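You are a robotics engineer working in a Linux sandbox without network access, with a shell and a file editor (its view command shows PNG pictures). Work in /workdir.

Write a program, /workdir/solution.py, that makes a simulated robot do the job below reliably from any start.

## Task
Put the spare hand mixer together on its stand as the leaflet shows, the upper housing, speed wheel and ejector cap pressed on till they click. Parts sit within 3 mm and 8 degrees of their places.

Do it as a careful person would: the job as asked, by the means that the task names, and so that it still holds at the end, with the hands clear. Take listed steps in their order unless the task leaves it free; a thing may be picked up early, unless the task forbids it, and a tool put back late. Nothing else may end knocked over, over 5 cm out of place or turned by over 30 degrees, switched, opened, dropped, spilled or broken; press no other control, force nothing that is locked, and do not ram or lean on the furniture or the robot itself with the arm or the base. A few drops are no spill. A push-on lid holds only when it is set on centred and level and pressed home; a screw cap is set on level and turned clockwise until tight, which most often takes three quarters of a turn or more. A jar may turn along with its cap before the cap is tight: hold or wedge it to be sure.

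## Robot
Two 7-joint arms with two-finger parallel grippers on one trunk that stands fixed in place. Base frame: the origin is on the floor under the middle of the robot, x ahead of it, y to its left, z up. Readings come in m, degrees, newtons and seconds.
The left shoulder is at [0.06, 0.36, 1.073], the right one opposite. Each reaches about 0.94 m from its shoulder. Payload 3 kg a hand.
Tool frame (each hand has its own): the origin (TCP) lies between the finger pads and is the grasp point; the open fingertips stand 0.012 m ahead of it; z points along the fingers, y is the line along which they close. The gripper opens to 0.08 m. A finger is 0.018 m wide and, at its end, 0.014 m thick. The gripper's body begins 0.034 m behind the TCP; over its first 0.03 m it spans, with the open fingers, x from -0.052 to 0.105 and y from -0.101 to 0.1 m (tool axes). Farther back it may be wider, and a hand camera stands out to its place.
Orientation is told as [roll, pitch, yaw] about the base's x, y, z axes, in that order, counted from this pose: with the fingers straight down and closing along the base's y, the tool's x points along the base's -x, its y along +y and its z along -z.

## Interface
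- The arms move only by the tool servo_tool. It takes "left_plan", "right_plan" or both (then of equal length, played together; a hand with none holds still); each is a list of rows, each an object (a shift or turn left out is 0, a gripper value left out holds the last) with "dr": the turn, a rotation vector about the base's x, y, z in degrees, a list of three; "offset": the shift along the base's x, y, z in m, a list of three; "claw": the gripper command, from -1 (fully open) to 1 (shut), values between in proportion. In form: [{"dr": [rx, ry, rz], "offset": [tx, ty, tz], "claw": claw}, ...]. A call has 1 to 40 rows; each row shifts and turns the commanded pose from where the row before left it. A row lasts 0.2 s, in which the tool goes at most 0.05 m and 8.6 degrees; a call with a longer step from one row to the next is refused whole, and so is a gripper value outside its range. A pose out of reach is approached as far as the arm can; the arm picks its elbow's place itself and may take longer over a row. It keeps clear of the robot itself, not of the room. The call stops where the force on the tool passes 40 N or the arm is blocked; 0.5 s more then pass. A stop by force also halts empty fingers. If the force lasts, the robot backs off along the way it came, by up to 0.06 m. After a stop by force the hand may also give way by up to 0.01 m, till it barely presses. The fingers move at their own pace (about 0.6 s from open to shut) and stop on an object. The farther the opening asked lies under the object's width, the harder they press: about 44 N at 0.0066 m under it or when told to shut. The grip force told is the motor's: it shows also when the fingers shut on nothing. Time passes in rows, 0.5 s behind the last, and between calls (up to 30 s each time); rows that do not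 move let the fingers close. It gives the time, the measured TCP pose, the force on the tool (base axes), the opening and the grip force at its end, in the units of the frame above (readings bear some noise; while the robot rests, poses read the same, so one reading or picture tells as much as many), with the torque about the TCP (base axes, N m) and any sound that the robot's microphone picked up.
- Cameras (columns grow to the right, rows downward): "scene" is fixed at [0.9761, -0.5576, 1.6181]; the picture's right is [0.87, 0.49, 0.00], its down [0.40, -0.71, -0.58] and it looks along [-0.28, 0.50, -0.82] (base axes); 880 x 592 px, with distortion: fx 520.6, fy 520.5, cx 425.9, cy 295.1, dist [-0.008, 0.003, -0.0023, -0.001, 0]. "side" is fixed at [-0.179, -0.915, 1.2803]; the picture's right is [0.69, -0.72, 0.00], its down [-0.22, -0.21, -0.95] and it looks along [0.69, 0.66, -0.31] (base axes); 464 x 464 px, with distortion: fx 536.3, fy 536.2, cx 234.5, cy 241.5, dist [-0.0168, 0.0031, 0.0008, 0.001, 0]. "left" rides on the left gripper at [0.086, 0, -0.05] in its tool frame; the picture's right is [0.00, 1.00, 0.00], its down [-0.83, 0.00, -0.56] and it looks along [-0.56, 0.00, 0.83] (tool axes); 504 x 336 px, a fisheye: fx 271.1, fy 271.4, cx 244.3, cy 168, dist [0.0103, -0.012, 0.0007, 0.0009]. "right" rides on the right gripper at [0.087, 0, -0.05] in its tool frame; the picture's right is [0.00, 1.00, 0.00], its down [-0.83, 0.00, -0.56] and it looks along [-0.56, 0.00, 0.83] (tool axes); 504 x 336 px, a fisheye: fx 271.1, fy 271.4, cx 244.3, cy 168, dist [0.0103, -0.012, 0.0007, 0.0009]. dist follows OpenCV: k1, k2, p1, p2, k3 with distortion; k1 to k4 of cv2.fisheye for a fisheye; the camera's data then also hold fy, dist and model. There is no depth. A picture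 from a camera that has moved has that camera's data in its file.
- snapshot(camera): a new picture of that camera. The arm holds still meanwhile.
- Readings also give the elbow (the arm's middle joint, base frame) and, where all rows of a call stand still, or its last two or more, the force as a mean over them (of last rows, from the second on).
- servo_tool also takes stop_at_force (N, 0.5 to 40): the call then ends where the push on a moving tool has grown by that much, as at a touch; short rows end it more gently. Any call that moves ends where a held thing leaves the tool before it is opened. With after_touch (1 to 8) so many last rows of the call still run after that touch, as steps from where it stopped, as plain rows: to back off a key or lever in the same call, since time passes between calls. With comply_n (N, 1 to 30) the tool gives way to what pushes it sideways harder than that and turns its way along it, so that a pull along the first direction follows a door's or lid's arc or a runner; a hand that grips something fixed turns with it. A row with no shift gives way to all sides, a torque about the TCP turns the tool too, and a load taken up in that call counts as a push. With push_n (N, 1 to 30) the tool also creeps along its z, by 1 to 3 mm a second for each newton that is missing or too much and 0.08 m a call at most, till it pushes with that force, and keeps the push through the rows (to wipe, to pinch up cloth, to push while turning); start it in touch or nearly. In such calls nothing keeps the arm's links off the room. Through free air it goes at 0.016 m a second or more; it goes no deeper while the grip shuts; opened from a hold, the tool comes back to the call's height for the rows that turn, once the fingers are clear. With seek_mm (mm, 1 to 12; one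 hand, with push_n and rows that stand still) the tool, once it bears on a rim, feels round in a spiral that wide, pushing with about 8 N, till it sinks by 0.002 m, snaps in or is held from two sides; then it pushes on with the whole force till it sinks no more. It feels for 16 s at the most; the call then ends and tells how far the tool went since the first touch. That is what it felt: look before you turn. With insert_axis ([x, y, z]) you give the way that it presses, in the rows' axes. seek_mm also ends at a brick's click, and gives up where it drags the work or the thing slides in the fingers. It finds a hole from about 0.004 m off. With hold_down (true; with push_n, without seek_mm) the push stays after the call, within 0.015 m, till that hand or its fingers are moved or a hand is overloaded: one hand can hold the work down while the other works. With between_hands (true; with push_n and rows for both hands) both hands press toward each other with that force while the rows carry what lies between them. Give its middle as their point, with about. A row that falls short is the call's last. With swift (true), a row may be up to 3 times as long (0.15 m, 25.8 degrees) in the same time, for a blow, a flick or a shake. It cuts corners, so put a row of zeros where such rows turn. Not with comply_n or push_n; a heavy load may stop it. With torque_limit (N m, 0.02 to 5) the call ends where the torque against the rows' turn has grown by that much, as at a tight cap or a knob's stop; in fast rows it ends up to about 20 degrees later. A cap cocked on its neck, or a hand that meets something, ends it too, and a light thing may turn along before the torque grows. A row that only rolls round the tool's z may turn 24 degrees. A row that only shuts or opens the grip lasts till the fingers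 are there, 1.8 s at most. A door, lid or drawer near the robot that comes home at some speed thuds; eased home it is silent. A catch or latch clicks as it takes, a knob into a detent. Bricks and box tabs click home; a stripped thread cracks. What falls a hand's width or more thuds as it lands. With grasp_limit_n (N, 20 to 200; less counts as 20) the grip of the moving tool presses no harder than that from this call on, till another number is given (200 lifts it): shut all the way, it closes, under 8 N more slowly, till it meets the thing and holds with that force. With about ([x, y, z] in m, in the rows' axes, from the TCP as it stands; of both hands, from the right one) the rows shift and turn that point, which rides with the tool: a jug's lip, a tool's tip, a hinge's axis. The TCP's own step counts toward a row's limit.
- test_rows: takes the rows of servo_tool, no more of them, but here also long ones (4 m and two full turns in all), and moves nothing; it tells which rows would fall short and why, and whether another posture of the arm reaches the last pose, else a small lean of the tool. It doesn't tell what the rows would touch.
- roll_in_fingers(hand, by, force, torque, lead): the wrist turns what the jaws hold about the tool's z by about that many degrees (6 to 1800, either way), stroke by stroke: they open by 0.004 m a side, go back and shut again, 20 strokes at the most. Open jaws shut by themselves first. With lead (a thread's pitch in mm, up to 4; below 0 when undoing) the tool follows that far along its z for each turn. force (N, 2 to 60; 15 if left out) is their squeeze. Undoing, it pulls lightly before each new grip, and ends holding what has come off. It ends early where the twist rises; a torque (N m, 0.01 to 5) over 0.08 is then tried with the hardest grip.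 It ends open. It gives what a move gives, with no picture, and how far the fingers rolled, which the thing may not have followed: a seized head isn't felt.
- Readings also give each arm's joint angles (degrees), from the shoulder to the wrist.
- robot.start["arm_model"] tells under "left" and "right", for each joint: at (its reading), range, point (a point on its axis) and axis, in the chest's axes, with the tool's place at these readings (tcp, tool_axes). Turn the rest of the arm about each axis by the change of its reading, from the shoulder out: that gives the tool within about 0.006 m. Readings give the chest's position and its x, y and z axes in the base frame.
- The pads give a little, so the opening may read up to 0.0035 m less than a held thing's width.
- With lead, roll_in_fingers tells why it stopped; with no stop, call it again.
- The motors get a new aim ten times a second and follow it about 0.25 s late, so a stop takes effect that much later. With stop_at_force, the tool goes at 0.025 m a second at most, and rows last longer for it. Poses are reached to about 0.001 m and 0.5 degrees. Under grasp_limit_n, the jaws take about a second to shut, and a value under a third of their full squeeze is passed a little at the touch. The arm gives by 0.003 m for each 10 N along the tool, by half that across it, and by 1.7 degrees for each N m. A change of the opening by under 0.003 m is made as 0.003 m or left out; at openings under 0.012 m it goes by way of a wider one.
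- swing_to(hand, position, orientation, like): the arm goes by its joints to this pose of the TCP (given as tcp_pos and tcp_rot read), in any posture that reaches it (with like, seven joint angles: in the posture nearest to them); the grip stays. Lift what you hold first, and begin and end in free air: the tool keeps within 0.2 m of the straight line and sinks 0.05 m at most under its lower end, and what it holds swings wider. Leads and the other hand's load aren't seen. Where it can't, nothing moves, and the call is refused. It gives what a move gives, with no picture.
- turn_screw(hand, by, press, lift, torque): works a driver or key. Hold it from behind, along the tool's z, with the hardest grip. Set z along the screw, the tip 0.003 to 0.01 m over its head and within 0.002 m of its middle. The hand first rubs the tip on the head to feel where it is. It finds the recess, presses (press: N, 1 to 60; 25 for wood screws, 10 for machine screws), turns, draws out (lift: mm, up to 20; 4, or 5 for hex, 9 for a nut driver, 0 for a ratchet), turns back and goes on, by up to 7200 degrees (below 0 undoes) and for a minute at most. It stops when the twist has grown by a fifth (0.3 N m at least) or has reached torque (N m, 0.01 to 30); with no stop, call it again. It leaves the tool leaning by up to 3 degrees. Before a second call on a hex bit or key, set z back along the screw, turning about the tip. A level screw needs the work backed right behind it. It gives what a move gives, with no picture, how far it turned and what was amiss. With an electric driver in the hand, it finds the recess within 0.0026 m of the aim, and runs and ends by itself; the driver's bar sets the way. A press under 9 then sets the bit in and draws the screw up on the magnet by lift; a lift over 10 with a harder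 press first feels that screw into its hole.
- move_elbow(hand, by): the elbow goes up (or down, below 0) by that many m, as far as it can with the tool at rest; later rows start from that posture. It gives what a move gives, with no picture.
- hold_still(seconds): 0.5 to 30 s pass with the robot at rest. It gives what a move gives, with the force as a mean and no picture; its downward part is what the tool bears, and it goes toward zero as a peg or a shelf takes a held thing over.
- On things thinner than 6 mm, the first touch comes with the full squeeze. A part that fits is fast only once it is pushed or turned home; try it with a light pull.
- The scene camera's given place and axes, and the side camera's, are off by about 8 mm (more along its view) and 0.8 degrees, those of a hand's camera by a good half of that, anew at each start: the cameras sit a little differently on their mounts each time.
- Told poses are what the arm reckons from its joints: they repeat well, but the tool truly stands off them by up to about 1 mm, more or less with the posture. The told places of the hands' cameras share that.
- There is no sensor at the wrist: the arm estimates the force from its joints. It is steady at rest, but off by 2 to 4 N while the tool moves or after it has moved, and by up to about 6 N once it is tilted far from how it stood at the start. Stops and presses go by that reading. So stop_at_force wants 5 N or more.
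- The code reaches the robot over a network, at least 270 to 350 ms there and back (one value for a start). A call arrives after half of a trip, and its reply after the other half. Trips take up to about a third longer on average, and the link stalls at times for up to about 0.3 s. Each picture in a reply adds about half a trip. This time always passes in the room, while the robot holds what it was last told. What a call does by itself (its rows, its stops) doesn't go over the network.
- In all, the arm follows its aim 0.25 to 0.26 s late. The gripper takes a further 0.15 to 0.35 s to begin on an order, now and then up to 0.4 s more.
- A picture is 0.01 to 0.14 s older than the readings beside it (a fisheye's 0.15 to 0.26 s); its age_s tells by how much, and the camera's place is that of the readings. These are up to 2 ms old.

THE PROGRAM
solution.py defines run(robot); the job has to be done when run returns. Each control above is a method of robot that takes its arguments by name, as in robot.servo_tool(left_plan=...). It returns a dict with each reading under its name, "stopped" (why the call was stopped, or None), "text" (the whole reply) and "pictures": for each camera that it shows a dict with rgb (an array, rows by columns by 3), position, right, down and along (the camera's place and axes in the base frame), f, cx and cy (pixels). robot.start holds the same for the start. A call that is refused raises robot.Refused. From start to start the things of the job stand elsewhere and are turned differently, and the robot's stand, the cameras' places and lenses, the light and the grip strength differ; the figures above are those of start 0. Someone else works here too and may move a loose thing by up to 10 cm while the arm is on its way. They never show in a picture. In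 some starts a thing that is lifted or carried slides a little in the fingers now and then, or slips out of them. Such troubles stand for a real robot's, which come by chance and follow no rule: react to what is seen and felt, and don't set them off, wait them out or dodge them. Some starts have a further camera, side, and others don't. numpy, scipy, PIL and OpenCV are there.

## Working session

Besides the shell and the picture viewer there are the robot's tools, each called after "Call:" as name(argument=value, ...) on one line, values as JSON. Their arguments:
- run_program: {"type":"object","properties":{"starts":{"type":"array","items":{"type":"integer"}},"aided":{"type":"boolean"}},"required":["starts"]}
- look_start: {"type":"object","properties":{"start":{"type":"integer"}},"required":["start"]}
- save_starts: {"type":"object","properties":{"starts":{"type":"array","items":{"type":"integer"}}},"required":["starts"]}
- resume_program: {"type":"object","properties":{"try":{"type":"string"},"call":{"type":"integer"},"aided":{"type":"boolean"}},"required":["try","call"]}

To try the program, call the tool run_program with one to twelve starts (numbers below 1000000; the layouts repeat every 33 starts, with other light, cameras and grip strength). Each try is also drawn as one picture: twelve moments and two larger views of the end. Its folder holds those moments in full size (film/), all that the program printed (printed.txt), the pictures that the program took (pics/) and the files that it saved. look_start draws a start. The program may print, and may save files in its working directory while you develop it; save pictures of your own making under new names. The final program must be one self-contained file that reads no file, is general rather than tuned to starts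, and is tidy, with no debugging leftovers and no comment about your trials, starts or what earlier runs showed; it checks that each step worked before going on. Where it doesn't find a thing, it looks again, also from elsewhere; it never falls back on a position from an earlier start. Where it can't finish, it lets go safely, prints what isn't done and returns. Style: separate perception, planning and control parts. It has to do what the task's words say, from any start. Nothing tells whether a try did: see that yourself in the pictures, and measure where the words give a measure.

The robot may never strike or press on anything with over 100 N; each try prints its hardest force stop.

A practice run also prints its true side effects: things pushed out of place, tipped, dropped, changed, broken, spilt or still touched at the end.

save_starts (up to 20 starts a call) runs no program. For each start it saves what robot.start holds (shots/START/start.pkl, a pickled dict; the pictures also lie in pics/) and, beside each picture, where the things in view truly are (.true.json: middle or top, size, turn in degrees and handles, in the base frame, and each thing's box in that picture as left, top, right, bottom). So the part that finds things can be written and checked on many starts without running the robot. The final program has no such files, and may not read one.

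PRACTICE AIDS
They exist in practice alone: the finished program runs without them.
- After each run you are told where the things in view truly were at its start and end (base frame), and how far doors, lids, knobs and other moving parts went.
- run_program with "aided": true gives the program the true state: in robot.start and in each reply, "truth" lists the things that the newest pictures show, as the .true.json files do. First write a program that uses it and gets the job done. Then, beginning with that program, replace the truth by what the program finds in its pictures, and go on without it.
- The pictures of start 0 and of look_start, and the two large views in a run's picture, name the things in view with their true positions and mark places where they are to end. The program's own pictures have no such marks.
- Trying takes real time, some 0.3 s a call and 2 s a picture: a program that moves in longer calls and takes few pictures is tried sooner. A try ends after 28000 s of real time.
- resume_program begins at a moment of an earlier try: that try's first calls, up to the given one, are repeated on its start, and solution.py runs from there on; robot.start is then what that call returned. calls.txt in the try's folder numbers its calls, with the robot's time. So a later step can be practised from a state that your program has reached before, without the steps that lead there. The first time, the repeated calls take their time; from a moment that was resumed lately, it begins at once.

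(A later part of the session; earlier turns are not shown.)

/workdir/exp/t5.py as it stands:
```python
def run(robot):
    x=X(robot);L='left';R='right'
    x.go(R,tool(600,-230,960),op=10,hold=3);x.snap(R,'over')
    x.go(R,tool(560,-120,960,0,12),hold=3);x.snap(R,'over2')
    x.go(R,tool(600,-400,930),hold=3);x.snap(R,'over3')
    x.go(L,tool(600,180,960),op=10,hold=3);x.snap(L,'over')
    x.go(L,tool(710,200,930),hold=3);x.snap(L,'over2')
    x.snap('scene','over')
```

```bash
cd /workdir && cat src/c_shapes.py; cat dev.py; cat t5.py
```

```text
# Each shape stands on its origin. The mixer's front, where the beaters go in, is toward -x.

def stand_shape():
    shape = Shape(2.5).box(256, 112, 1, 20, fillet=2.5, crease=0)
    shape.loft([oval(95, 44, 20), oval(97, 46, 28), oval(95, 44, 28), oval(93, 42, 20)],
               shift(-16), caps=(False, False))
    for y in (-28, 28):
        at = shift(102, y)
        shape.lathe([(9, 20), (9, 45.6), (5.4, 45.6), (3.5, 43.6), (3.5, 20)], at, caps=(False, False))
        shape.outline(circle(3.5, 43.6), at).outline(circle(9, 20), at)
    return shape


def board_shape():
    shape = Shape(2.5).box(220, 130, 0, 7.5, fillet=1, crease=0)
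    for x in (-70, 10):
        shape.lathe([(7, 7.5), (7, 33.3)], shift(x, 35.5)).outline(circle(7, 7.5), shift(x, 35.5))
    for x in (-25, 35):
        shape.lathe([(7, 7.5), (7, 18)], shift(x, -40), crease=0, rim=0)
    return shape


def lower_housing_shape():
    wall = [(89.5, 38.5, 0), (92.3, 41.2, 3), (92.3, 41.2, 27.6), (88.6, 37.7, 27.9), (88.6, 37.7, 31.5),
            (87.9, 36.5, 33.8), (86, 34.9, 33.8), (86, 34.9, 26), (89, 38, 24), (89, 38, 4)]
    shape = Shape(2.0).loft([oval(*level) for level in wall], caps=(True, False))
    for y in (-17.5, 17.5):
        shape.lathe([(7.9, 4), (7.9, 16.8), (4.3, 16.8), (4.3, 4)], shift(-50, y), caps=(False, False))
    for x, y, length, width, top in ((0, 0, 33.4, 51.4, 14.7), (74, 0, 19.2, 33.4, 15.6),
                                     (33.5, -19.5, 19.4, 21.4, 14.7), (33.5, 19.5, 19.4, 21.4, 14.7)):
        flaps = [(4, 4), (0, top), (3.4, top), (6.4, 4)]
        shape.loft([rectangle(length - less, width - less, z) for less, z in flaps], shift(x, y),
                   caps=(False, False), crease=0.5, rim=0.5)
    return shape


def upper_housing_shape():
    dome = [(0, 0, 0), (0.3, 0.4, 20), (2.6, 3.2, 34), (10.3, 9.5, 44), (22, 17, 48.5)]
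    shape = Shape(2.0).loft([oval(92.2 - a, 41.2 - b, z, 4.15) for a, b, z in dome])

    def side(inset, y):
        bend = [[47 + (18.5 - inset) * np.cos(a), 74.9 + (18.5 - inset) * np.sin(a), y]
                for a in np.radians([20, 37, 55, 72, 90])]
        front, top, under = inset - 70, 93.4 - inset, 71 + inset
        return np.array([[66.5 - inset, under, y], *bend, [front + 3.6, top, y], [front, top - 3.6, y],
                         [front, under + 1, y], [front + 1, under, y]])

    shape.loft([side(3.6, -12.9), side(0, -9.3), side(0, 9.3), side(3.6, 12.9)], turn(x=90), crease=0)
    for length, foot, head in ((26.5, -56.75, -56.75), (24, 59, 53.5)):
        shape.loft([rectangle(length, 25.8, z, 6) + [x, 0, 0] for x, z in ((foot, 45.5), (head, 75))], crease=0)
    for x, radius, top in ((-56, 3.9, 102.7), (-20, 2.85, 101.8)):
        shape.lathe([(radius, 93.4), (radius, top - 1), (radius - 1, top)], shift(x), crease=3, rim=3)
        shape.outline(circle(radius, 93.4), shift(x), weight=3)
    return shape


def motor_shape():
    shape, axis = Shape(1.5).box(26, 44, 0, 36, fillet=2.5, crease=0), shift(z=18) @ turn(y=90)
    for x in (-18.1, 18.1):
        shape.box(9.7, 32.2, 13.3, 32.7, shift(x), fillet=3.8, crease=0)
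    for radius, start, end in ((2.4, -66.3, -23), (6.8, 25, 39.7), (2.2, 39.7, 58), (16.2, 58, 59.6)):
        shape.lathe([(radius, start), (radius, end)], axis)
    for angle in range(0, 180, 30):
        shape.box(32.4, 1, 48, 58, axis @ turn(z=angle), crease=0, rim=0)
    return shape


def wheel_shape():
    return Shape(1.0).lathe([(4, 0), (4, 12), (14.4, 12), (14.4, 19.6), (6.5, 19.6), (6.5, 31), (4, 31),
                             (4, 41.8), (2.2, 43.6)], count=24)


def brush_shape():
    shape = Shape(1.0).box(12, 14, 0, 36, fillet=1, crease=0)
    for side in (-90, 90):
        shape.outline(rectangle(6.2, 8.4, 7), shift(z=17.7) @ turn(x=side))
    return shape


def switch_shape():
    return Shape(1.0).box(12, 26, 0, 33.6, crease=0.3).box(6, 7.8, 33.6, 38.8).outline(rectangle(6, 7.8, 33.6))


def yoke_shape():
    shape = Shape(1.0).box(18, 56, 0, 8.3).lathe([(3.45, 8), (3.45, 22.2), (1.7, 24)])
    for y in (-17.5, 17.5):
        shape.outline(circle(4.8, 0), shift(0, y, 8.3)).outline(circle(4.8, 0), shift(y=y) @ turn(x=180))
    return shape


def spring_shape():
    return Shape(0.7).lathe([(6.3, 0), (6.5, 0.8), (6.5, 15), (6.3, 15.8)], crease=0)


def cap_shape():
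    shape = Shape(0.8).lathe([(8.9, 0), (8.9, 14.3), (7.8, 15.3), (5.75, 16.5), (2.9, 17.6)], crease=0)
    return shape.outline(circle(4.6, 0), turn(x=180), weight=3)


def speed_wheel_shape():
    shape = Shape(0.8).lathe([(10.6, 0), (10.6, 12), (9, 13.5)], crease=0)
    return shape.outline(circle(4, 0), turn(x=180), weight=3)


def beater_shape():
    shape = Shape(1.5).lathe([(3, 0), (3, 74)], count=12, crease=2, rim=2)
    loop = np.array([[21.3 * np.sin(a), 0, 106 - 34.3 * np.cos(a)] for a in np.radians(np.arange(0, 361, 30))])
    for quarter in (turn(), turn(z=90)):
        for start, end in zip(loop, loop[1:]):
            run = end - start
            at = quarter @ shift(*start) @ turn(y=np.degrees(np.arctan2(run[0], run[2])))
            shape.lathe([(1.5, 0), (1.5, np.linalg.norm(run))], at, count=6, caps=(False, False), crease=0, rim=0.5)
    return shape


def finger_shape():
    """A finger in the tool frame, with its pad's face at y = 0; only the pad's outline is looked for."""
    shape = Shape(0.7).loft([rectangle(16, 14, z) for z in (-5.4, 9.45)], shift(y=7), crease=0, rim=0)
    shape.loft([rectangle(21, 14, -34) + [0, 20, 0], rectangle(18, 7, -5.7) + [0, 11.5, 0]], crease=0, rim=0)
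    for x in (-8.6, 8.6):
        face = [np.sign(x), 0, 0]
        shape.line([x, 1.2, 9.75], [x, 8.5, 9.75], face).line([x, 9.35, -4.7], [x, 9.3, 8.75], face)
        shape.line([-x, 1, -5.7], [-x, 7.05, -5.7], face).line([0.85 * x, 8.1, -5.7], [-0.85 * x, 8.05, -5.7], face)
    return shape


def leaflet_shape():
    return Shape(5.0).loft([rectangle(420, 3, 0), rectangle(420, 3, 257) + [0, 149, 0]])


# Colours are ranges of log(red / green), log(blue / green) and log(brightness), less those of the table top.
GREEN = ((-0.90, -0.25), (-0.10, 0.20), (-2.5, 0.4))
LIGHT_BLUE = ((-0.50, -0.25), (0.30, 0.48), (-0.7, 0.3))
DARK_BLUE = ((-0.90, -0.20), (0.47, 1.00), (-2.0, 0.1))
RED = ((0.38, 1.40), (-0.20, 0.25), (-2.0, 0.3))
COPPER = ((0.29, 0.90), (-1.80, -0.20), (-1.8, 0.5))
BRASS = ((0.09, 0.34), (-1.80, -0.30), (-1.8, 0.6))
YELLOW = ((-0.10, 0.12), (-1.00, -0.20), (-1.5, 0.5))
GREY = ((-0.22, -0.01), (0.07, 0.33), (-1.6, -0.15))
BLACK = ((-0.15, 0.12), (-0.08, 0.28), (-2.8, -0.75))
WHITE = ((-0.14, -0.02), (0.05, 0.23), (-0.4, 0.9))
STEEL = ((-0.27, -0.02), (0.04, 0.31), (-1.8, 0.9))


class Kind:
    """A kind of thing and how to know it. Its first colour is the one that it is searched by."""

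    def __init__(self, name, shape, colours, period=360, twin=None, flips=False, topples=0.92):
        self.name, self.shape, self.colours = name, shape, colours
        self.flips = flips      # whether it has nearly the same outline upside down
        self.topples = topples  # how readily it comes to lie on its side, from 0 to 1
        self.period = period    # the turn about z after which it is the same; 0 if it is round
        self.spins = [turn(z=angle) for angle in range(0, 360, period or 15)]
        self.look_alikes = [np.eye(4)]
        if twin:                # a turn about its middle after which it has nearly the same outline
            self.look_alikes.append(shift(*shape.middle) @ turn(z=twin) @ shift(*-shape.middle))

    def offset(self, pose, reference):
        """How far apart two poses are, in mm and in degrees, where turns that change nothing do not count."""
        local = inverse(reference) @ pose
        twist = wrap(heading(local), self.period) if self.period else 0.0
        return np.linalg.norm(apply(local, self.shape.middle) - self.shape.middle), np.hypot(lean(local), twist)

    def odds(self, pose):
        """How likely the thing is to rest at this lean, against standing upright."""
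        return self.topples ** (lean(pose) / 90)

    def alike(self, pose, reference):
        far, angle = self.offset(pose, reference)
        return far < 0.2 * self.shape.radius and angle < 300 / self.shape.radius


LEAFLET = Kind("leaflet", leaflet_shape(), [WHITE])
BOARD = Kind("drying board", board_shape(), [LIGHT_BLUE], twin=180)
STAND = Kind("stand", stand_shape(), [GREY, BLACK], twin=180)
LOWER = Kind("lower housing", lower_housing_shape(), [GREEN], twin=180, topples=0.6)
MOTOR = Kind("motor", motor_shape(), [COPPER, GREY, WHITE, BLACK], twin=180, flips=True, topples=0.85)
WHEEL = Kind("worm wheel", wheel_shape(), [YELLOW], 0, flips=True)
BRUSH = Kind("brush holder", brush_shape(), [BRASS], 180, twin=90)
SWITCH = Kind("speed switch", switch_shape(), [BLACK, RED], 180, twin=90, flips=True)
YOKE = Kind("ejector yoke", yoke_shape(), [DARK_BLUE], 180)
SPRING = Kind("ejector spring", spring_shape(), [STEEL], 0)
UPPER = Kind("upper housing", upper_housing_shape(), [WHITE, GREY], twin=180, topples=0.8)
CAP = Kind("ejector cap", cap_shape(), [RED], 0, flips=True)
DIAL = Kind("speed wheel", speed_wheel_shape(), [GREY, BLACK], 0, flips=True)
BEATER = Kind("beater", beater_shape(), [STEEL], 90, topples=1)
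FINGER = Kind("finger", finger_shape(), [BLACK])

BOARD_WARE = (BEATER, WHEEL, SPRING)
BOARD_TOP = 8.0
BOARD_SOCKETS = [(-70, 35.5, BOARD_TOP), (10, 35.5, BOARD_TOP)]

TABLE_HEIGHT = 740.0                            # a first guess, which the survey corrects
WORK_AREA = np.array([[545, -680], [1060, 480]])

# How far a pose may be off: along and about x, y and z of its frame.
RESTING = (20, 20, 0.1, 0.1, 0.1, 20)
LEANING = (20, 20, 0.1, 1, 1, 20)
SETTLED = (2, 2, 0.1, 0.05, 0.05, 2)
SEATED = (2, 2, 1, 2, 2, 3)
TUMBLED = (5, 5, 5, 15, 15, 15)

# The same for a thing in the fingers: z is up and y the line along which they close.
GRIPPED = (1.5, 0.3, 0.3, 0.3, 0.5, 0.5)
SNATCHED = (2, 0.5, 1, 2, 3, 2)
SAGGED = (0.5, 0.3, 3, 0.3, 1, 0.5)
SWUNG = (1.5, 0.5, 3, 1, 4, 1)
"""development helpers"""
import glob,types,sys,pickle,json,cv2,time,numpy as np
from tools_v import *
np.set_printoptions(suppress=True,precision=2,linewidth=200)
def source(): return ''.join(open(f).read() for f in sorted(glob.glob('/workdir/src/*.py')))
open('/tmp/SRC.py','w').write(source())
exec(compile(source(),'/tmp/SRC.py','exec'),globals())
KIND={'mixer stand':STAND,'drying board':BOARD,'lower mixer housing':LOWER,'upper mixer housing':UPPER,'mixer motor':MOTOR,'worm wheel':WHEEL,'brush holder':BRUSH,'speed switch':SWITCH,'ejector yoke':YOKE,'ejector spring':SPRING,'ejector cap':CAP,'speed wheel':DIAL,'spare beater':BEATER,'leaflet':LEAFLET}
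def tpose(t): return shift(t['centre'][0]*1000,t['centre'][1]*1000,t['foot_top_z'][0]*1000)@turn(z=t['yaw'])@shift(3*(t['name']=='mixer motor'))
def tb(t): b=Body(KIND[t['name']],tpose(t));b.tilt=t.get('tilt',0);return b
def tbs(T): return [tb(t) for t in T or [] if t['name'] in KIND]
def rd_pose(r,h):
    T=shift(*np.array(r[h+'_tcp_pos'])*1000);T[:3,:3]=Rotation.from_euler('xyz',r[h+'_tcp_rot'],degrees=True).as_matrix()@np.diag([-1,1,-1]);return T
def rd_tools(r): return {h:rd_pose(r,h) for h in('left','right')}
def start_view(s,h):
    S=load(s) if isinstance(s,int) else s;p=S['pictures'][h]
    if h in('scene','side'): return View(p,Camera(p),rd_tools(S))
    v=View(p,Camera(p,h,rd_pose(S,h)),rd_tools(S),80);v.learn_table();find_mount(v);return v
def run_views(run,s):
    C={h:start_view(s,h).camera for h in('left','right','scene')};V=[]
    for p in pics(run):
        h=p['cam'];v=View(p,C[h],rd_tools(p['read']),p['read'].get(h+'_gripper_width',0)*1000);v.truth=tbs(p['truth']);v.tag=p.get('tag');V.append(v)
    return V
def overlay(v,bodies,k=3,others=(),pad=12,flip=True):
    im=up(bright(v.smooth,0.8),k).copy();allp=[]
    for b in bodies:
        e=Edges(v,b,list(others)+list(bodies)).match(2);allp.append(e.pixels)
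        for p,f,t in zip(e.pixels,e.found,e.trust):
            c=(0,255,0) if abs(f)<0.7 and t>.3 else (255,0,0) if t>.3 else (0,0,255)
            cv2.circle(im,tuple(np.round(((p+.5)*k-.5)*4).astype(int)),3 if k<2.5 else 4,c,-1,cv2.LINE_AA,2)
    a=np.concatenate(allp) if allp else []
    if len(a) and pad is not None:
        lo=np.maximum(a.min(0)-pad,0)*k;hi=(a.max(0)+pad)*k
        im=im[int(lo[1]):int(hi[1]),int(lo[0]):int(hi[0])]
    return np.ascontiguousarray(im[::-1,::-1]) if flip and v.camera.carrier else im
def mosaic(ims,name,W=1600):
    rows=[[]];w=0
    for i in ims:
        if i.shape[1]>W: i=cv2.resize(i,None,fx=W/i.shape[1]-1e-3,fy=W/i.shape[1]-1e-3,interpolation=cv2.INTER_AREA)
        if w+i.shape[1]>W: rows.append([]);w=0
        rows[-1].append(i);w+=i.shape[1]
    out=[]
    for r in rows:
        if not r: continue
        h=max(i.shape[0] for i in r);a=np.zeros((h,W,3),np.uint8);x=0
        for i in r: a[:i.shape[0],x:x+i.shape[1]]=i;x+=i.shape[1]
        out.append(a)
    save(name,np.vstack(out))
def perr(b,T):
    c=[t for t in T if t.kind is b.kind]
    if not c: return np.full(3,np.nan)
    t=min(c,key=lambda t:distance(t.pose,b.pose));d=difference(b.pose,t.pose);return np.r_[d[:2],wrap(heading(b.pose)-heading(t.pose),b.kind.period) if b.kind.period else 0]
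def restore(job,st):
    K={k.name:k for k in globals().values() if isinstance(k,Kind)}
    B=[Body(K[n],p) for n,p,*_ in st['bodies']]
    for b,(n,p,c,h,*x) in zip(B,st['bodies']): b.carrier=B[c] if isinstance(c,int) else c;b.height=h;b.strayed=bool(x and x[0])
    job.bench.bodies[:]=B;job.bench.level=st['level'];job.seated={STEPS[j]:B[i] for j,i in (st['seated'].items() if 'seated' in st else enumerate(st['done']))}
    job.bench.missing=[Body(K[n],p) for n,p in st.get('missing',[])]
    for a,d in zip(job.arms.values(),st['arms']):
        a.camera.told,a.camera.pose,a.camera.table_tint=d['told'],d['pose'],d['tint'];a.load=None if d['load'] is None else B[d['load']];a.grasp=d['grasp'] and Grasp(*d['grasp'])
def trace(*a): pass
def state_job(name):
    import replay
    st=pickle.load(open(f'/workdir/states/{name}.pkl','rb'));run,n=name.rsplit('_',1);L=replay.log(run)
    job=Job(types.SimpleNamespace(start=st['start']));restore(job,st)
    job.link.reading=[r for _,_,r in L[:int(n)+1] if 'left_tcp_pos' in r][-1];job.L=L
    return job
def log_view(job,n):
    name,k,r=job.L[n];h=k['camera'];rd=[r for _,_,r in job.L[:n+1] if 'left_tcp_pos' in r][-1]
    arm=job.left if h=='left' else job.right
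    v=View(r['pictures'][h],arm.camera,rd_tools(rd),1000*rd[h+'_gripper_width']);v.truth=r.get('truth');return v
from dev import *
job=state_job('020_start2_68');B=job.bench
w=[b for b in B.loose(WHEEL) if b.strayed][0];t=time.time()
G=skew_grasps(w);print(len(G),time.time()-t);R=[]
low=B.all(LOWER)[0];mot=B.all(MOTOR)[0]
for g in G:
    T=w.pose@g.pose;bx=hand_boxes(g.width+6,g.width)
    R.append((min(gap(T,bx,low,5),gap(T,bx,mot,5),gap(T,hand_boxes(g.width+4),w,5)),gap(T,bx,low,5),gap(T,bx,mot,5),gap(T,hand_boxes(g.width+4),w,5),g.width,g.cost,*T[:3,3],*T[:3,2],*T[:3,1]))
R.sort(reverse=True);print(np.array(R[:10]).round(1),time.time()-t)
print(apply(w.pose,[[0,0,0],[0,0,16],[0,0,27],[0,0,38],[0,0,43.6]]),low.placed()[:3,3])
```

```bash
cd /workdir && ./mk "" && tail -1 solution.py && ls runs | tail -5
```

```text
OPT=dict()
017_start0
018_start0
019_start0
020_start2
020_start5
```

Call:
run_program(starts=[2,5], aided=true)

```text
start 2: the program ran to its end; ended at 808 s after 326 calls; force stops 0; side effects: none; picture: runs/021_start2/film.png
truly, at the start (base frame, m): lower mixer housing middle [0.674, 0.229, 0.757], turned -78.0 degrees; worm wheel middle [0.8, 0.24, 0.77], turned -82.0 degrees; brush holder middle [0.602, -0.298, 0.758], turned -77.0 degrees; spare beater middle [0.87, 0.296, 0.819], turned -82.0 degrees; worm wheel middle [0.808, 0.181, 0.77], turned -82.0 degrees; brush holder middle [0.723, -0.364, 0.758], turned -95.0 degrees; spare beater middle [0.881, 0.216, 0.819], turned -82.0 degrees; mixer motor middle [0.659, -0.005, 0.758], turned -99.0 degrees; speed switch middle [0.631, -0.476, 0.759], turned -75.0 degrees; ejector yoke middle [0.657, -0.288, 0.752], turned -111.0 degrees; ejector spring middle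 [0.792, 0.294, 0.756], turned -82.0 degrees; upper mixer housing middle [0.838, -0.422, 0.791], turned -90.0 degrees; speed wheel middle [0.776, -0.29, 0.747], turned -118.0 degrees; ejector cap middle [0.706, -0.438, 0.749], turned -92.0 degrees; mixer stand middle [0.764, -0.106, 0.763], turned -90.0 degrees; drying board middle [0.843, 0.221, 0.756], turned -82.0 degrees
truly, at the end (base frame, m): lower mixer housing middle [0.765, -0.09, 0.777], turned -90.0 degrees; worm wheel middle [0.783, -0.04, 0.788], turned -115.0 degrees; brush holder middle [0.784, -0.123, 0.782], turned -90.0 degrees; spare beater middle [0.736, -0.208, 0.831], turned 180.0 degrees; worm wheel middle [0.748, -0.04, 0.788], turned -80.0 degrees; brush holder middle [0.745, -0.124, 0.782], turned -90.0 degrees; spare beater middle [0.792, -0.208, 0.831], turned -179.0 degrees; mixer motor middle [0.764, -0.087, 0.782], turned -90.0 degrees; speed switch middle [0.765, -0.164, 0.783], turned -89.0 degrees; ejector yoke middle [0.766, -0.039, 0.81], turned -90.0 degrees; ejector spring middle [0.766, -0.039, 0.815], turned -83.0 degrees; upper mixer housing middle [0.765, -0.09, 0.84], turned -90.0 degrees; speed wheel middle [0.765, -0.07, 0.889], turned -101.0 degrees; ejector cap middle [0.765, -0.034, 0.891], turned 77.0 degrees
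Done: the mixer is assembled.

start 5: the program ran to its end; ended at 967 s after 388 calls; force stops 0; side effects: none; picture: runs/021_start5/film.png
truly, at the start (base frame, m): lower mixer housing middle [0.614, 0.129, 0.757], turned -93.0 degrees; worm wheel middle [0.785, 0.236, 0.77], turned -70.0 degrees; brush holder middle [0.639, -0.291, 0.758], turned -56.0 degrees; spare beater middle [0.842, 0.305, 0.819], turned -70.0 degrees; worm wheel middle [0.806, 0.18, 0.77], turned -70.0 degrees; brush holder middle [0.586, -0.283, 0.758], turned -122.0 degrees; spare beater middle [0.87, 0.23, 0.819], turned -70.0 degrees; mixer motor middle [0.61, -0.119, 0.758], turned -94.0 degrees; speed switch middle [0.662, -0.435, 0.759], turned -89.0 degrees; ejector yoke middle [0.61, -0.237, 0.752], turned -75.0 degrees; ejector spring middle [0.766, 0.288, 0.756], turned -70.0 degrees; upper mixer housing middle [0.884, -0.341, 0.791], turned -85.0 degrees; speed wheel middle [0.666, -0.182, 0.747], turned -54.0 degrees; ejector cap middle [0.749, -0.38, 0.749], turned -55.0 degrees; mixer stand middle [0.764, -0.106, 0.763], turned -90.0 degrees; drying board middle [0.831, 0.226, 0.756], turned -70.0 degrees
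truly, at the end (base frame, m): lower mixer housing middle [0.765, -0.089, 0.777], turned -90.0 degrees; worm wheel middle [0.747, -0.039, 0.788], turned -77.0 degrees; brush holder middle [0.784, -0.122, 0.782], turned -90.0 degrees; spare beater middle [0.792, -0.208, 0.831], turned -90.0 degrees; worm wheel middle [0.782, -0.039, 0.788], turned -71.0 degrees; brush holder middle [0.745, -0.123, 0.782], turned -89.0 degrees; spare beater middle [0.734, -0.207, 0.831], turned 180.0 degrees; mixer motor middle [0.765, -0.086, 0.782], turned -89.0 degrees; speed switch middle [0.765, -0.163, 0.783], turned -90.0 degrees; ejector yoke middle [0.764, -0.04, 0.81], turned 90.0 degrees; upper mixer housing middle [0.765, -0.089, 0.84], turned -90.0 degrees; speed wheel middle [0.764, -0.069, 0.889], turned 19.0 degrees; ejector cap middle [0.764, -0.033, 0.891], turned 115.0 degrees
Done: the mixer is assembled.
```

```bash
cd /workdir && cut -c1-190 runs/021_start2/trace.txt | grep -v "^\[[0-9]*\] \(at part\|parent\|mount\)" | head -150
```

```text
[11] level 740.00 [array([ 84.7,   1.7, -42.2]), array([ 81.7,  -0.5, -48.1])]
[11] leaflet [(0.52, 0), (0.36, 0), (0.17, 0)]
[11] == lower housing 30.60
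[11] plan left 1.44 (6.5, 0.65, 'seat', 15.0) [ 0.1 -0.3 -1. ] [[  0.3   0.   -1. ]
 [-20.  -38.   30. ]]
[14] pre [0.52, 0.45] err[ 1.  -1.3 -0.2] yaw-0 lean0/0 [-0.2 -0.8  0.1 -0.  -0.  -0.3]
[18] gripped 5.90 6.50 [-0.  -0.  -0.2  0.   0.2  0. ]
[19]   taken 0.56 [-0.1  0.3 -0.  -0.   0.1  0.7] err[ 0.5 -0.7 -0.2] yaw-0 lean0/0
[22]   in hand 0.56 [ 0.3 -0.   0.  -0.2 -0.1  0.1] err[ 0.5 -0.7 -0.5] yaw-0 lean0/1
[27] down [0. 0.] 0.04 [-0.6 -0.2  0.   0.  -0.  -0.1] [-1.6, -1.0, 3.9]
[31]   confirm lower housing 0.52 [ 0.1  0.2 -0.5 -0.5 -0.  -0.3] err[ 1.  -1.9 -0.7] yaw-1 lean0/0
[31] == motor 95.30
[31] plan right 4.23 (44, 0.0, 'seat', 15.0) [-0. -0. -1.] [[ 0.  0. -1.]
 [ 0.  0. 38.]]
[34] pre [0.7, 0.48] err[ 1.1  0.6 -0.1] yaw0 lean0/0 [ 0.3  0.7 -0.1  0.  -0.   0.6]
[37] gripped 43.70 44 [-0.1  0.   0.6  0.  -0.   0. ]
[38]   taken 0.69 [-0.5  0.   0.1  0.   0.4 -0.2] err[0.3 1.2 0. ] yaw0 lean0/0
[41]   in hand 0.66 [ 0.1 -0.   0.1 -0.1 -0.  -0. ] err[ 0.   0.8 -0.5] yaw0 lean0/1
[45] down [0. 0.] 4.10 [-0.2 -0.2  4.1 -0.   0.1  0.1] [-0.2, -2.2, -2.8]
[49]   confirm motor 0.64 [-0.1  0.7 -0.5  0.5  0.5 -0.3] err[ 1.5  0.3 -0.5] yaw-0 lean1/0
[49] == worm wheel 139.60
[49] plan left 4.39 (13, 1.8, 'seat', 15.0) [ 0.4  0.3 -0.9] [[-0.5  0.  -0.9]
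 [ 0.   0.  35.5]]
[53] pre [0.63] err[ 0.  -0.8 -0.2] yaw0 lean0/0 [-0.7 -0.6  0.  -0.1 -0.   0. ]
[58] gripped 12.10 13 [ 0.5 -0.   0.4  0.  -0.1 -0. ]
[59]   taken 0.47 [-0.1 -0.  -0.   0.1  0.1  0. ] err[ 0.2 -0.2 -0.2] yaw0 lean0/2
[62]   in hand 0.57 [-0.1 -0.  -0.2  0.1 -0.4 -0. ] err[-0.7 -0.1 -0.7] yaw0 lean1/2
[67] down [0. 0.] -0.17 [ 0.4  0.  -0.2 -0.2 -0.  -0.3] [-1.4, 0.6, 4.0]
[71]   confirm worm wheel 0.69 [  0.1  -0.5  -0.8  -0.3   0.  -90.7] err[-0.6 -0.8 -1.2] yaw0 lean0/0
[71] == worm wheel 190.90
[71] plan left 1.41 (13, 0.45, 'seat', 15.0) [ 0.3 -0.  -1. ] [[ 0.3  0.  -1. ]
 [ 0.   0.  35.5]]
[74] pre [0.69] err[ 1.1  0.6 -0.2] yaw0 lean0/0 [ 0.5  0.3  0.  -0.2 -0.1  0. ]
[77] gripped 12.10 13 [ 0.1 -0.  -0.1  0.   0.3 -0. ]
[78]   taken 0.62 [ 0.7 -0.   0.1  0.  -0.3 -0. ] err[ 0.4  0.7 -0.1] yaw0 lean0/0
[81]   in hand 0.60 [ 0.2 -0.1  0.1  0.1 -0.5  0. ] err[ 0.6  0.7 -0.1] yaw0 lean1/0
[85] down [0. 0.] 0.38 [-0.5 -0.1  0.4  0.  -0.3 -0.1] [-0.9, -0.3, 1.4]
[89]   confirm worm wheel 0.52 [ 0.1 -0.1  0.2 -0.4  0.3 90. ] err[ 0.6 -0.  -0.1] yaw0 lean0/0
[89] == brush holder 230.20
[89] plan right 4.12 (14, 0.0, 'seat', 15.0) [ 0. -0. -1.] [[ 0.   0.  -1. ]
 [ 0.   0.  38.5]]
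[92] pre [0.9, 0.51] err[ 1.5 -0.2 -0. ] yaw1 lean0/0 [ 0.3  0.7  0.  -0.  -0.   0.2]
[95] gripped 13.30 14 [0.6 0.  0.5 0.  0.  0. ]
[96]   taken 0.78 [-1.4  0.5 -0.1  0.1  0.3  0.1] err[ 0.2  0.5 -0.1] yaw1 lean0/1
[99]   in hand 0.76 [-0.2 -0.1 -0.6 -0.   0.6 -0.1] err[ 0.7  1.6 -0.9] yaw1 lean1/1
[103] down [0. 0.] 2.67 [-0.7  0.7  2.7  0.  -0.2  0.2] [-0.5, -0.6, 1.3]
[107]   confirm brush holder 0.75 [  0.6   0.2  -0.1   0.2   0.6 179.5] err[ 0.8 -0.3 -0.2] yaw-1 lean0/0
[107] == brush holder 275.30
[107] plan right 12.23 (14, 2.0, 'seat', 15.0) [ 0.   0.5 -0.9] [[ 0.5  0.  -0.9]
 [-2.5  0.  38.5]]
[109] pre [0.89, 0.6] err[ 1.5 -0.1 -0. ] yaw1 lean0/0 [ 0.3  0.3 -0.   0.  -0.  -0.4]
[112] gripped 13.30 14 [-0.3  0.   0.5 -0.  -0.1  0. ]
[113]   taken 0.73 [-1.5  0.1 -0.1  0.1 -0.   0. ] err[ 0.6  1.3 -0.1] yaw0 lean0/0
[116]   in hand 0.71 [-0.1 -0.1  0.4 -0.   0.3 -0. ] err[-0.3  1.6  0.1] yaw-0 lean0/0
[120] down [0. 0.] 6.46 [-0.5  0.7  6.5  0.   0.3 -0.1] [2.1, -2.0, 2.3]
[124]   confirm brush holder 0.76 [ -0.3  -0.3  -0.6  -0.3  -0.6 179.5] err[ 1.6  1.1 -0.7] yaw-1 lean0/0
[124] == speed switch 309.00
[124] plan right 6.22 (26, 0.0, 'seat', 15.0) [ 0. -0. -1.] [[ 0.  0. -1.]
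 [ 0.  0. 36.]]
[126] pre [0.7, 0.29] err[1.6 0.9 0.4] yaw-1 lean0/0 [ 0.3  1.6 -0.   0.  -0.  -2.6]
[131] gripped 25.40 26 [ 0.4 -0.  -0.1  0.   0.1  0. ]
[132]   taken 0.69 [-0.8 -0.  -0.1  0.2 -0.3  0.1] err[-0.7  1.5 -0.7] yaw-0 lean0/0
[135]   in hand 0.59 [-0.1  0.1 -0.1  0.1 -0.1 -0. ] err[ 0.2  1.2 -0.2] yaw0 lean1/1
[139] down [0. 0.] 6.45 [-0.2  0.8  6.5 -0.2  0.3  0.1] [1.2, -1.1, 1.7]
[143]   confirm speed switch 0.67 [ -0.    0.1  -0.7   0.9  -0.8 179.8] err[ 1.4  0.3 -0.3] yaw-1 lean1/0
[143] == ejector yoke 346.40
[143] plan right 0.25 (18, 0.128, 'seat', 15.0) [ 0.1 -0.1 -1. ] [[-0.  -0.1 -1. ]
 [ 0.   0.  14.5]]
[145] pre [0.85] err[0.4 1.2 0. ] yaw-1 lean0/0 [-0.4  1.5 -0.   0.   0.  -0.2]
[148] gripped 17.20 18 [ 0.6  0.  -0.4 -0.  -0.  -0. ]
[149]   taken 0.77 [-0.8 -0.   0.  -0.1  0.3  0.1] err[-0.3 -0.3  0.1] yaw-1 lean0/0
[152]   in hand 0.70 [-0.1  0.  -0.1  0.   0.   0.1] err[-1.  -0.2  0.1] yaw-0 lean0/1
[157] down [0. 0.] 0.23 [-0.1  0.1  0.2  0.4 -0.2 -0.1] [-0.2, -3.1, 3.3]
[161]   confirm ejector yoke 0.77 [ -0.9   1.   -0.1  -0.   -0.1 179.7] err[ 0.1  0.9 -0.1] yaw0 lean0/0
[161] == ejector spring 382.70
[161] plan left 3.11 (13, 0.45, 'seat', 15.0) [ 0.2 -0.1 -1. ] [[ 0.3  0.  -1. ]
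 [ 0.   0.  17. ]]
[165] pre [0.49] err[ 0.7  0.3 -0.1] yaw0 lean0/0 [ 0.1 -0.1 -0.   0.   0.  -0. ]
[168] gripped 12.50 13 [ 0.   0.  -0.  -0.   0.3  0. ]
[169]   taken 0.32 [-0.4  0.  -0.   0.  -0.  -0. ] err[ 0.6 -0.7 -0.1] yaw0 lean0/1
[172]   in hand 0.67 [-0.2  0.   0.2  0.  -0.  -0. ] err[ 1.5 -0.2 -0.4] yaw0 lean0/1
[179] down [0. 0.] 0.44 [ 0.  -0.   0.4  0.2 -0.4  0.3] [0.2, -1.3, 1.3]
[183]   confirm ejector spring 0.55 [   0.    -0.8   -0.4   -0.     0.1 -119.9] err[ 2.  -0.5 -1.1] yaw0 lean0/0
[183] == upper housing 435.60
[186]   confirm motor 0.68 [ 0.3 -0.4 -0.4  0.1  0.1  0.1] err[ 1.4 -0.2 -0.5] yaw0 lean0/0
[186]   confirm worm wheel 0.71 [-0.3  0.6 -0.1  0.9 -0.3 90.1] err[ 0.4 -0.2 -0.4] yaw0 lean1/0
[186]   confirm brush holder 0.55 [  0.3  -0.6  -0.1  -0.8  -0.1 179.6] err[ 1.  -0.8 -0.2] yaw-1 lean1/0
[186]   confirm brush holder 0.40 [  0.3  -0.6  -0.1  -0.1  -0.7 179.5] err[ 0.8 -0.2 -0.2] yaw-0 lean0/0
[186]   confirm speed switch 0.52 [ -0.1  -0.4  -0.4   1.3   0.1 179.9] err[ 0.9 -0.5 -0. ] yaw-1 lean1/0
[186]   confirm ejector yoke 0.72 [ -0.8   1.3  -0.2   1.   -0.2 179.9] err[ 0.8 -0.5 -0.3] yaw0 lean1/0
[186]   confirm ejector spring 0.81 [   0.3   -0.4   -0.2   -0.1   -0.6 -119.9] err[ 1.2 -0.1 -1. ] yaw0 lean0/0
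[186] plan right 1.78 (26, 0.128, 'seat', 15.0) [-0.  -0.1 -1. ] [[ 0.1 -0.  -1. ]
 [ 5.   0.  86. ]]
[188] pre [0.8, 0.61] err[1.  0.6 0.5] yaw0 lean0/0 [-0.6  1.5  0.1  0.   0.   0. ]
[193] gripped 25.70 26 [-0.4 -0.  -0.8 -0.  -0.2 -0. ]
[194]   taken 0.78 [-0.5  0.  -0.1  0.  -0.1 -0. ] err[-0.3  1.  -0.6] yaw0 lean0/0
[197]   in hand 0.77 [-0.2  0.  -0.1  0.  -0.2 -0.1] err[ 0.   1.1 -0.7] yaw-0 lean0/0
[201] down [0. 0.] 1.74 [ 0.3  0.4  1.8 -0.1  0.  -0.1] [0.3, -2.3, 0.7]
    [202] heard: snap
[203] pressed True [ 0.4  1.7  0.4 -0.  -0.2 -0.2]
[206]   clicked [0.69] err[ 0.9  0.4 -0.9] yaw0 lean0/0
[206] == ejector cap 499.50
[206] plan right 0.40 (17.8, 0.328, 'seat', 15.0) [-0.1  0.  -1. ] [[-0.1  0.  -1. ]
 [ 0.   0.  16.5]]
[208] pre [0.86] err[ 0.3 -0.8 -0.2] yaw0 lean0/0 [-0.8  0.6 -0.   0.  -0.  -0. ]
[211] gripped 17.20 17.80 [-0.3  0.   0.5  0.  -0.2 -0. ]
[212]   taken 0.77 [-0.3  0.  -0.1  0.  -0.  -0. ] err[ 0.6 -0.1 -0.3] yaw0 lean0/0
[216]   in hand 0.81 [ 0.1 -0.1  0.3 -0.  -0.1  0. ] err[-0.3 -0.1 -0.4] yaw0 lean0/0
[221] down [0. 0.] 8.17 [ 0.   0.1  8.2  0.1 -0.2  0.2] [-0.9, -2.8, 1.7]
[224] down [-1. -1.] 1.77 [-1.  -0.7  1.8  0.2 -0.5  0.3] [-0.7, -2.2, 4.2]
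    [225] heard: snap
[226] pressed True [-0.3 -0.  -1.1  0.3 -0.7  0.1]
[229]   clicked [0.9] err[ 0.   1.1 -0.6] yaw0 lean0/0
[229] == speed wheel 551.60
[229] plan right 0.42 (21, 0.0, 'seat', 15.0) [-0. -0. -1.] [[ 0.   0.  -1. ]
 [ 0.   0.  14.5]]
[231] pre [0.9] err[ 0.9  0.6 -0.3] yaw0 lean0/0 [-0.4  1.1 -0.  -0.  -0.   0. ]
[235] gripped 19.90 21 [-0.7  0.   0.3 -0.   0.3  0. ]
[236]   taken 0.83 [-0.3  0.   0.2  0.   0.2 -0. ] err[ 0.5  0.8 -0. ] yaw0 lean0/1
[239]   in hand 0.90 [ 0.2  0.   0.1  0.   0.3 -0. ] err[ 0.3  0.7 -0.1] yaw0 lean0/0
[243] down [0. 0.] 6.88 [ 0.1  0.2  6.9 -0.3 -0.2  0.1] [-0.2, -2.1, -0.2]
[246] down [-1.  -0.5] 1.79 [-1.  -0.7  1.8  0.3  0.1  0.1] [0.9, -0.9, 0.5]
    [247] heard: snap
[248] pressed True [ 0.5 -0.   0.3  0.5 -0.5  0.1]
[251]   clicked [0.84] err[ 1.   1.4 -0.6] yaw0 lean0/0
[251] == beater 598.90
[253] plan left 0.60 (45, 0.128, 'pass', 15.0) [ 0.7  0.1 -0.7] [[  0.7   0.   -0.7]
 [  0.    0.  112. ]]
[256] pre [0.71] err[ 1.   0.6 -0.1] yaw-0 lean1/2 [ 0.7  1.1  0.  -0.2 -0.3 -0.5]
[259] gripped 44.10 45 [ 0.6 -0.  -0.3 -0.   0.4 -0. ]
[262]   in hand 0.69 [ 0.4 -0.1  0.6  0.3 -0.4  0.5] err[-0.2  0.7  0.1] yaw-0 lean1/2
[265]   taker sees [0.7] [ 0.5  0.5  0.1  1.1 -0.1  0.2] err[ 0.1 -0.1  0.2] yaw-0 lean2/2
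[268] gripped 4.70 6 [-0.   0.  -0.7  0.  -0.   0. ]
[274]   in hand 0.57 [-0.6 -0.1  0.6 -0.   0.8  0.6] err[ 0.3 -1.2  0.8] yaw0 lean1/0
[280] down [0. 0.] 23.87 [ 0.7 -0.6 23.9 -0.   0.2  0. ] [-0.5, -4.0, 0.8]
[284] down [-1.  0.] 0.86 [-1.2 -0.6  0.9 -0.1 -0.6 -0.1] [2.4, -4.2, 6.3]
[288]   confirm beater 0.63 [ 0.4 -0.4  0.5  0.2  0.2  1.3] err[-0.  -0.9  0.2] yaw0 lean0/0
[288] == beater 699.40
[288] plan left 0.26 (45, 0.128, 'pass', 15.0) [ 0.7  0.1 -0.7] [[  0.7   0.   -0.7]
 [  0.    0.  112. ]]
[292] pre [0.73] err[ 0.5  0.2 -0.1] yaw0 lean1/0 [-1.7 -0.2  0.   0.1 -0.6  0.4]
[295] gripped 44.10 45 [ 0.1  0.   0.2 -0.   0.  -0. ]
[298]   in hand 0.68 [ 0.8 -0.1  0.3  0.   0.3 -0.2] err[ 0.3  0.2 -0.4] yaw-0 lean0/0
[303]   taker sees [0.67] [ 0.7 -0.2  0.   0.7 -0.1  0.4] err[ 0.9 -0.8 -0.4] yaw0 lean0/0
[306] gripped 4.70 6 [-0.1  0.  -0.3 -0.  -0.2 -0. ]
[312]   in hand 0.59 [ 0.8 -0.1  0.3 -0.1 -0.7 -0.2] err[ 0.5 -0.1 -0.4] yaw-0 lean1/0
[318] down [0. 0.] 0.51 [ 0.2  0.1  0.5  0.3  0.1 -0.2] [0.8, -5.2, 5.9]
[322]   confirm beater 0.65 [ 0.1  0.7  0.2  0.3  0.6 -0.5] err[ 1.  -1.1 -0. ] yaw-1 lean1/0
[325]   confirm beater 0.71 [-0.   0.4 -0.1  0.7  0.1 -1.2] err[ 2.  -0.6 -0.3] yaw-1 lean1/0
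Done: the mixer is assembled.
```

```bash
cd /workdir && cut -c1-190 runs/021_start5/trace.txt | grep -v "^\[[0-9]*\] \(at part\|parent\|mount\| *in hand\| *taken\|pre\|gripped\)" | grep -v "^ \[" | head -150
```

```text
[11] level 740.00 [array([ 88.4,  -4.5, -49. ]), array([ 88. ,   3.7, -56.5])]
[11] leaflet [(0.61, 0), (0.27, 0), (0.15, 0)]
[11] == lower housing 30.10
[11] plan right 0.00 (6.5, 0.0, 'seat', 15.0) [-0.  0. -1.] [[  0.   0.  -1.]
[25] down [0. 0.] -0.09 [ 0.3  0.7 -0.1  0.7 -0.1  0.2] [-0.8, -0.6, -0.3]
[29]   confirm lower housing 0.53 [-0.1 -0.1 -0.5  0.   0.1  0.5] err[-0.6 -0.4 -0.6] yaw0 lean0/0
[29] == motor 88.30
[29] plan right 3.93 (44, 0.0, 'seat', 15.0) [ 0. -0. -1.] [[ 0.  0. -1.]
[43] down [0. 0.] 4.43 [ 0.2  0.3  4.4 -0.2  0.1 -0.2] [-2.0, -0.3, -0.8]
[47]   confirm motor 0.47 [ 0.1  0.3 -0.4  1.2  0.7 -0.4] err[-0.3 -0.3 -0.3] yaw-0 lean1/0
[47] == worm wheel 123.20
[47] plan left 4.28 (13, 1.8, 'seat', 15.0) [ 0.5  0.  -0.9] [[ 0.5  0.  -0.9]
[61] down [0. 0.] 0.13 [-0.1  0.1  0.1 -0.2  0.  -0. ] [-1.6, -0.4, 6.6]
[65]   confirm worm wheel 0.81 [ 0.1  0.6  0.  -0.3  0.5 90.1] err[ 2.5 -0.3 -0.1] yaw0 lean0/0
[65] == worm wheel 168.20
[65] plan left 1.33 (13, 0.45, 'seat', 15.0) [ 0.3  0.  -1. ] [[ 0.3  0.  -1. ]
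[80] down [0. 0.] 9.80 [ 0.4 -0.5  9.8 -0.  -0.1  0.2] [-3.0, 1.2, 0.8]
[83] down [-1.  0.] 0.32 [-0.3 -0.4  0.3 -0.  -0.1  0.2] [-1.8, 0.7, 1.4]
[87]   confirm worm wheel 0.64 [ 0.4 -0.7  0.2 -0.4  0.2 90.1] err[ 0.4 -0.7  0. ] yaw0 lean0/0
[87] == brush holder 210.40
[87] plan right 4.18 (14, 0.0, 'seat', 15.0) [ 0.  0. -1.] [[ 0.   0.  -1. ]
[101] down [0. 0.] 4.81 [ 0.2 -0.1  4.8 -0.2 -0.4 -0.1] [0.1, -1.7, 1.3]
[105]   confirm brush holder 0.58 [  0.2   0.1  -0.1   0.2   0.2 179.9] err[-0.6 -1.  -0.1] yaw-0 lean0/0
[105] == brush holder 256.80
[105] plan right 3.95 (14, 0.0, 'seat', 15.0) [ 0. -0. -1.] [[ 0.   0.  -1. ]
[119] down [0. 0.] 4.04 [ 0.1  0.5  4.   0.1 -0.2  0.1] [-0.3, -1.2, 0.4]
[123]   confirm brush holder 0.65 [   0.3   -0.2   -0.2   -0.2    0.2 -179.6] err[-1.  -0.9 -0.2] yaw-1 lean0/0
[123] == speed switch 293.10
[123] plan right 6.22 (26, 0.0, 'seat', 15.0) [ 0. -0. -1.] [[ 0.  0. -1.]
[136] down [0. 0.] 5.35 [ 0.4  0.5  5.3 -0.  -0.  -0.1] [-0.4, 0.1, 0.7]
[140]   confirm speed switch 0.46 [  0.5  -0.2  -0.2   0.9  -0.3 179.7] err[-0.7 -1.4  0.2] yaw-1 lean1/0
[140] == ejector yoke 328.40
[140] plan right 0.21 (18, 0.128, 'seat', 15.0) [-0.1 -0.  -1. ] [[-0.  -0.1 -1. ]
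[156] down [0. 0.] -0.12 [ 0.1  1.  -0.1 -0.   0.1  0.4] [-0.8, -0.4, 2.5]
[160]   confirm ejector yoke 0.59 [  1.1  -0.    0.1   0.6  -0.1 179.9] err[-1.1 -2.7  0. ] yaw-0 lean0/0
[160] == ejector spring 371.90
[160] plan left 3.13 (13, 0.45, 'seat', 15.0) [ 0.2 -0.2 -1. ] [[ 0.3  0.  -1. ]
[176] down [0. 0.] 14.12 [ 0.5 -0.2 14.1 -0.1  0.2  0.2] [-3.2, 0.1, 1.4]
[179] down [-1.  0.] 14.35 [ 0.2 -1.3 14.3  0.  -0.1 -0.1] [-3.3, 0.9, 0.4]
[182] down [-0.5  1. ] 14.24 [ 0.1  0.4 14.2  0.  -0.1 -0.1] [-1.2, 2.4, 1.2]
[185] down [1. 1.] 13.83 [ 1.5  0.5 13.8  0.  -0.1  0.4] [-1.9, -0.9, 1.1]
[188] down [-1.5  0. ] 14.33 [-1.6  0.3 14.3 -0.1 -0.2 -0.2] [-1.7, 0.7, 0.4]
[191] down [ 0.5 -1.5] 14.22 [ 0.7 -2.3 14.2 -0.2  0.3 -0.1] [-1.6, 0.1, -0.2]
[194] down [ 1.5 -0.5] -0.97 [ 1.9 -0.4 -1.   0.3 -0.2  0.3] [-2.9, 0.0, 5.0]
[198]   confirm ejector spring 0.65 [  -0.2    0.3   -0.6   -0.    -0.  -120.2] err[ 0.1 -1.7 -1.2] yaw0 lean0/0
[198] == upper housing 450.70
[201]   confirm motor 0.51 [-0.1  0.3 -0.2 -0.1  0.4 -1.1] err[ 0.9 -0.6 -0.3] yaw-1 lean0/0
[201]   confirm worm wheel 0.57 [ 0.2 -0.1  0.  -0.3 -0.1 90. ] err[ 1.1 -0.1 -0.2] yaw0 lean0/0
[201]   confirm worm wheel 0.59 [ 0.4 -0.3  0.   0.4 -0.4 90. ] err[ 0.7 -1.3 -0.2] yaw0 lean1/0
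[201]   confirm brush holder 0.40 [ -0.2  -0.3  -0.1  -0.6   0.1 179.8] err[ 0.6 -0.2 -0.2] yaw-0 lean0/0
[201]   confirm brush holder 0.30 [   0.5   -0.4   -0.1    1.5    0.3 -179.7] err[ 0.4 -0.6 -0.2] yaw-1 lean1/0
[201]   confirm speed switch 0.34 [   2.4   -0.4    0.3   -1.4    0.3 -179.3] err[ 0.7 -3.6  0.7] yaw0 lean1/0
[201]   confirm ejector yoke 0.50 [  0.3  -0.4  -0.4  -0.4  -0.9 179.6] err[ 1.2 -0.2 -0.4] yaw-1 lean1/0
[201]   confirm ejector spring 0.75 [  -0.3    0.3   -0.2   -0.3   -0.7 -120.2] err[ 0.9 -0.6 -0.9] yaw0 lean1/0
[201] plan right 40.96 (np.float64(29.246719622707513), np.float64(10.928982741245477), 'free', 15.0) [ 0.2 -0.  -1. ] [[  0.    0.2  -1. ]
[208] == upper housing 490.00
[208] put down 6.53 0.00 [ 670. -530.  740.] 0.00 [-0.2 -0.1 -1. ]
[212]   touched 4.52
[221] traces [ 670.2 -529.6] [[ 662. -527.  785.]]
[227] retrieve [ 662. -527.  785.] [(0.65, 0), (0.48, 1), (0.4, 2), (0.21, 8), (0.2, 115)] err[-0.3 -0.4  0.4] yaw0 lean0/0
[229]   confirm motor 0.57 [ 0.1 -0.1 -0.2  0.1  0.1  0.2] err[ 0.6 -0.7 -0.2] yaw-0 lean0/0
[229]   confirm worm wheel 0.61 [ 0.3 -0.   0.1 -0.1 -0.3 90. ] err[ 1.3 -0.2 -0.1] yaw0 lean0/0
[229]   confirm worm wheel 0.67 [ 0.3 -0.2  0.1  0.3 -0.5 89.9] err[ 1.  -1.1 -0.1] yaw0 lean0/0
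[229]   confirm brush holder 0.37 [ -0.3  -0.2   0.   -0.5   0.3 179.6] err[ 0.8 -0.1  0. ] yaw-1 lean0/0
[229]   confirm brush holder 0.29 [   0.5   -0.4    0.    -0.    -0.  -179.7] err[ 0.6 -0.8 -0. ] yaw-1 lean0/0
[229]   confirm speed switch 0.35 [   2.9   -0.4    0.1   -0.8    0.5 -178.7] err[ 0.8 -3.9  0.5] yaw1 lean1/0
[229]   confirm ejector yoke 0.55 [  0.4  -0.7  -0.1  -0.3  -1.  179.9] err[ 1.  -0.2 -0.1] yaw-0 lean1/0
[229]   confirm ejector spring 0.76 [  -0.3   -0.    -0.2   -0.3   -0.9 -120.2] err[ 1.1 -0.5 -0.8] yaw0 lean1/0
[229] plan right 0.00 (26, 0.0, 'seat', 15.0) [ 0. -0. -1.] [[ 0.  0. -1.]
[244] down [0. 0.] 1.91 [-0.6  0.2  1.9  0.2 -0.2  0.2] [-2.1, -0.6, -1.7]
    [245] heard: snap
[249]   clicked [0.65] err[-0.9 -0.6 -0.8] yaw0 lean0/0
[249] == ejector cap 619.00
[249] plan right 0.40 (17.8, 0.328, 'seat', 15.0) [-0.1  0.  -1. ] [[-0.1  0.  -1. ]
[263] down [0. 0.] 7.41 [0.4 1.2 7.4 0.2 0.1 0.2] [-0.3, 0.0, -0.4]
[266] down [-0.5 -0.5] 8.10 [ 0.   0.3  8.1  0.2  0.1 -0.3] [-1.7, 1.2, -0.9]
[270] down [1.5 0.5] 7.73 [1.6 1.3 7.7 0.2 0.1 0.2] [-2.4, 0.9, -1.4]
[273] down [0. 2.] 1.41 [ 0.1  2.2  1.4  0.   0.  -0.1] [-1.7, 0.2, -1.5]
    [274] heard: snap
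[278]   clicked [0.85] err[-0.9 -1.7 -0.6] yaw0 lean0/0
[278] == speed wheel 681.50
[278] plan right 0.58 (21, 0.0, 'seat', 15.0) [-0. -0. -1.] [[ 0.   0.  -1. ]
[295] down [0. 0.] 1.66 [ 0.5  0.8  1.7  0.2 -0.  -0.5] [-1.6, -0.6, 0.0]
    [296] heard: snap
[300]   clicked [0.78] err[-0.3 -0.3 -0.6] yaw0 lean0/0
[300] == beater 730.90
[302] plan left 0.00 (45, 0.0, 'pass', 15.0) [ 0.3 -0.7 -0.6] [[  0.8   0.   -0.6]
[316]   taker sees [0.54] [ 0.9 -0.9 -1.5  0.3 -0.1 -1.4] err[ 1.2 -3.4 -1.5] yaw-2 lean0/0
[329] down [0. 0.] 24.20 [ 0.2  0.6 24.2 -0.1  0.3 -0.2] [-1.4, -1.2, -0.8]
[332] down [ 0. -1.] 23.89 [-0.6 -0.2 23.9  0.3 -0.1 -0.1] [0.8, 0.8, -2.1]
[335] down [ 1. -1.] 25.31 [ 0.7 -0.5 25.3  0.1 -0.1  0.4] [-0.4, -2.1, -1.2]
[339] down [-1.5  0. ] 0.91 [-1.4 -0.1  0.9  0.   0.3  0. ] [-0.2, -1.1, -0.4]
[343]   confirm beater 0.48 [ 0.7 -0.6 -1.  -0.   1.2 -0.4] err[ 0.8 -3.3 -1.3] yaw-1 lean1/0
[343] == beater 842.40
[343] plan left 0.09 (45, 0.0, 'pass', 15.0) [ 0.7  0.3 -0.6] [[  0.8   0.   -0.6]
[358]   taker sees [0.55] [ 1.5 -0.4 -1.3  1.2  0.2 -1.4] err[ 1.3 -3.2 -1.8] yaw-1 lean2/2
[372] down [0. 0.] 23.56 [-0.4 -0.2 23.6  0.4  0.1 -0.2] [-2.4, -0.9, -2.9]
[377] down [0.5 1. ] 24.76 [ 0.5  0.7 24.8 -0.  -0.  -0.3] [-0.8, -0.4, -1.8]
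[380] down [-1. -1.] 1.27 [-1.1 -0.5  1.3 -0.1 -0.   0.3] [-2.3, -1.5, -1.5]
[384]   confirm beater 0.45 [ 0.7 -3.  -1.2 -0.   0.3  3.9] err[ 0.4 -3.  -1.5] yaw4 lean0/3
[387]   confirm beater 0.52 [-0.4 -3.2 -0.1  0.7 -0.2  4.5] err[-0.2 -1.  -0.3] yaw4 lean1/3
Done: the mixer is assembled.
```

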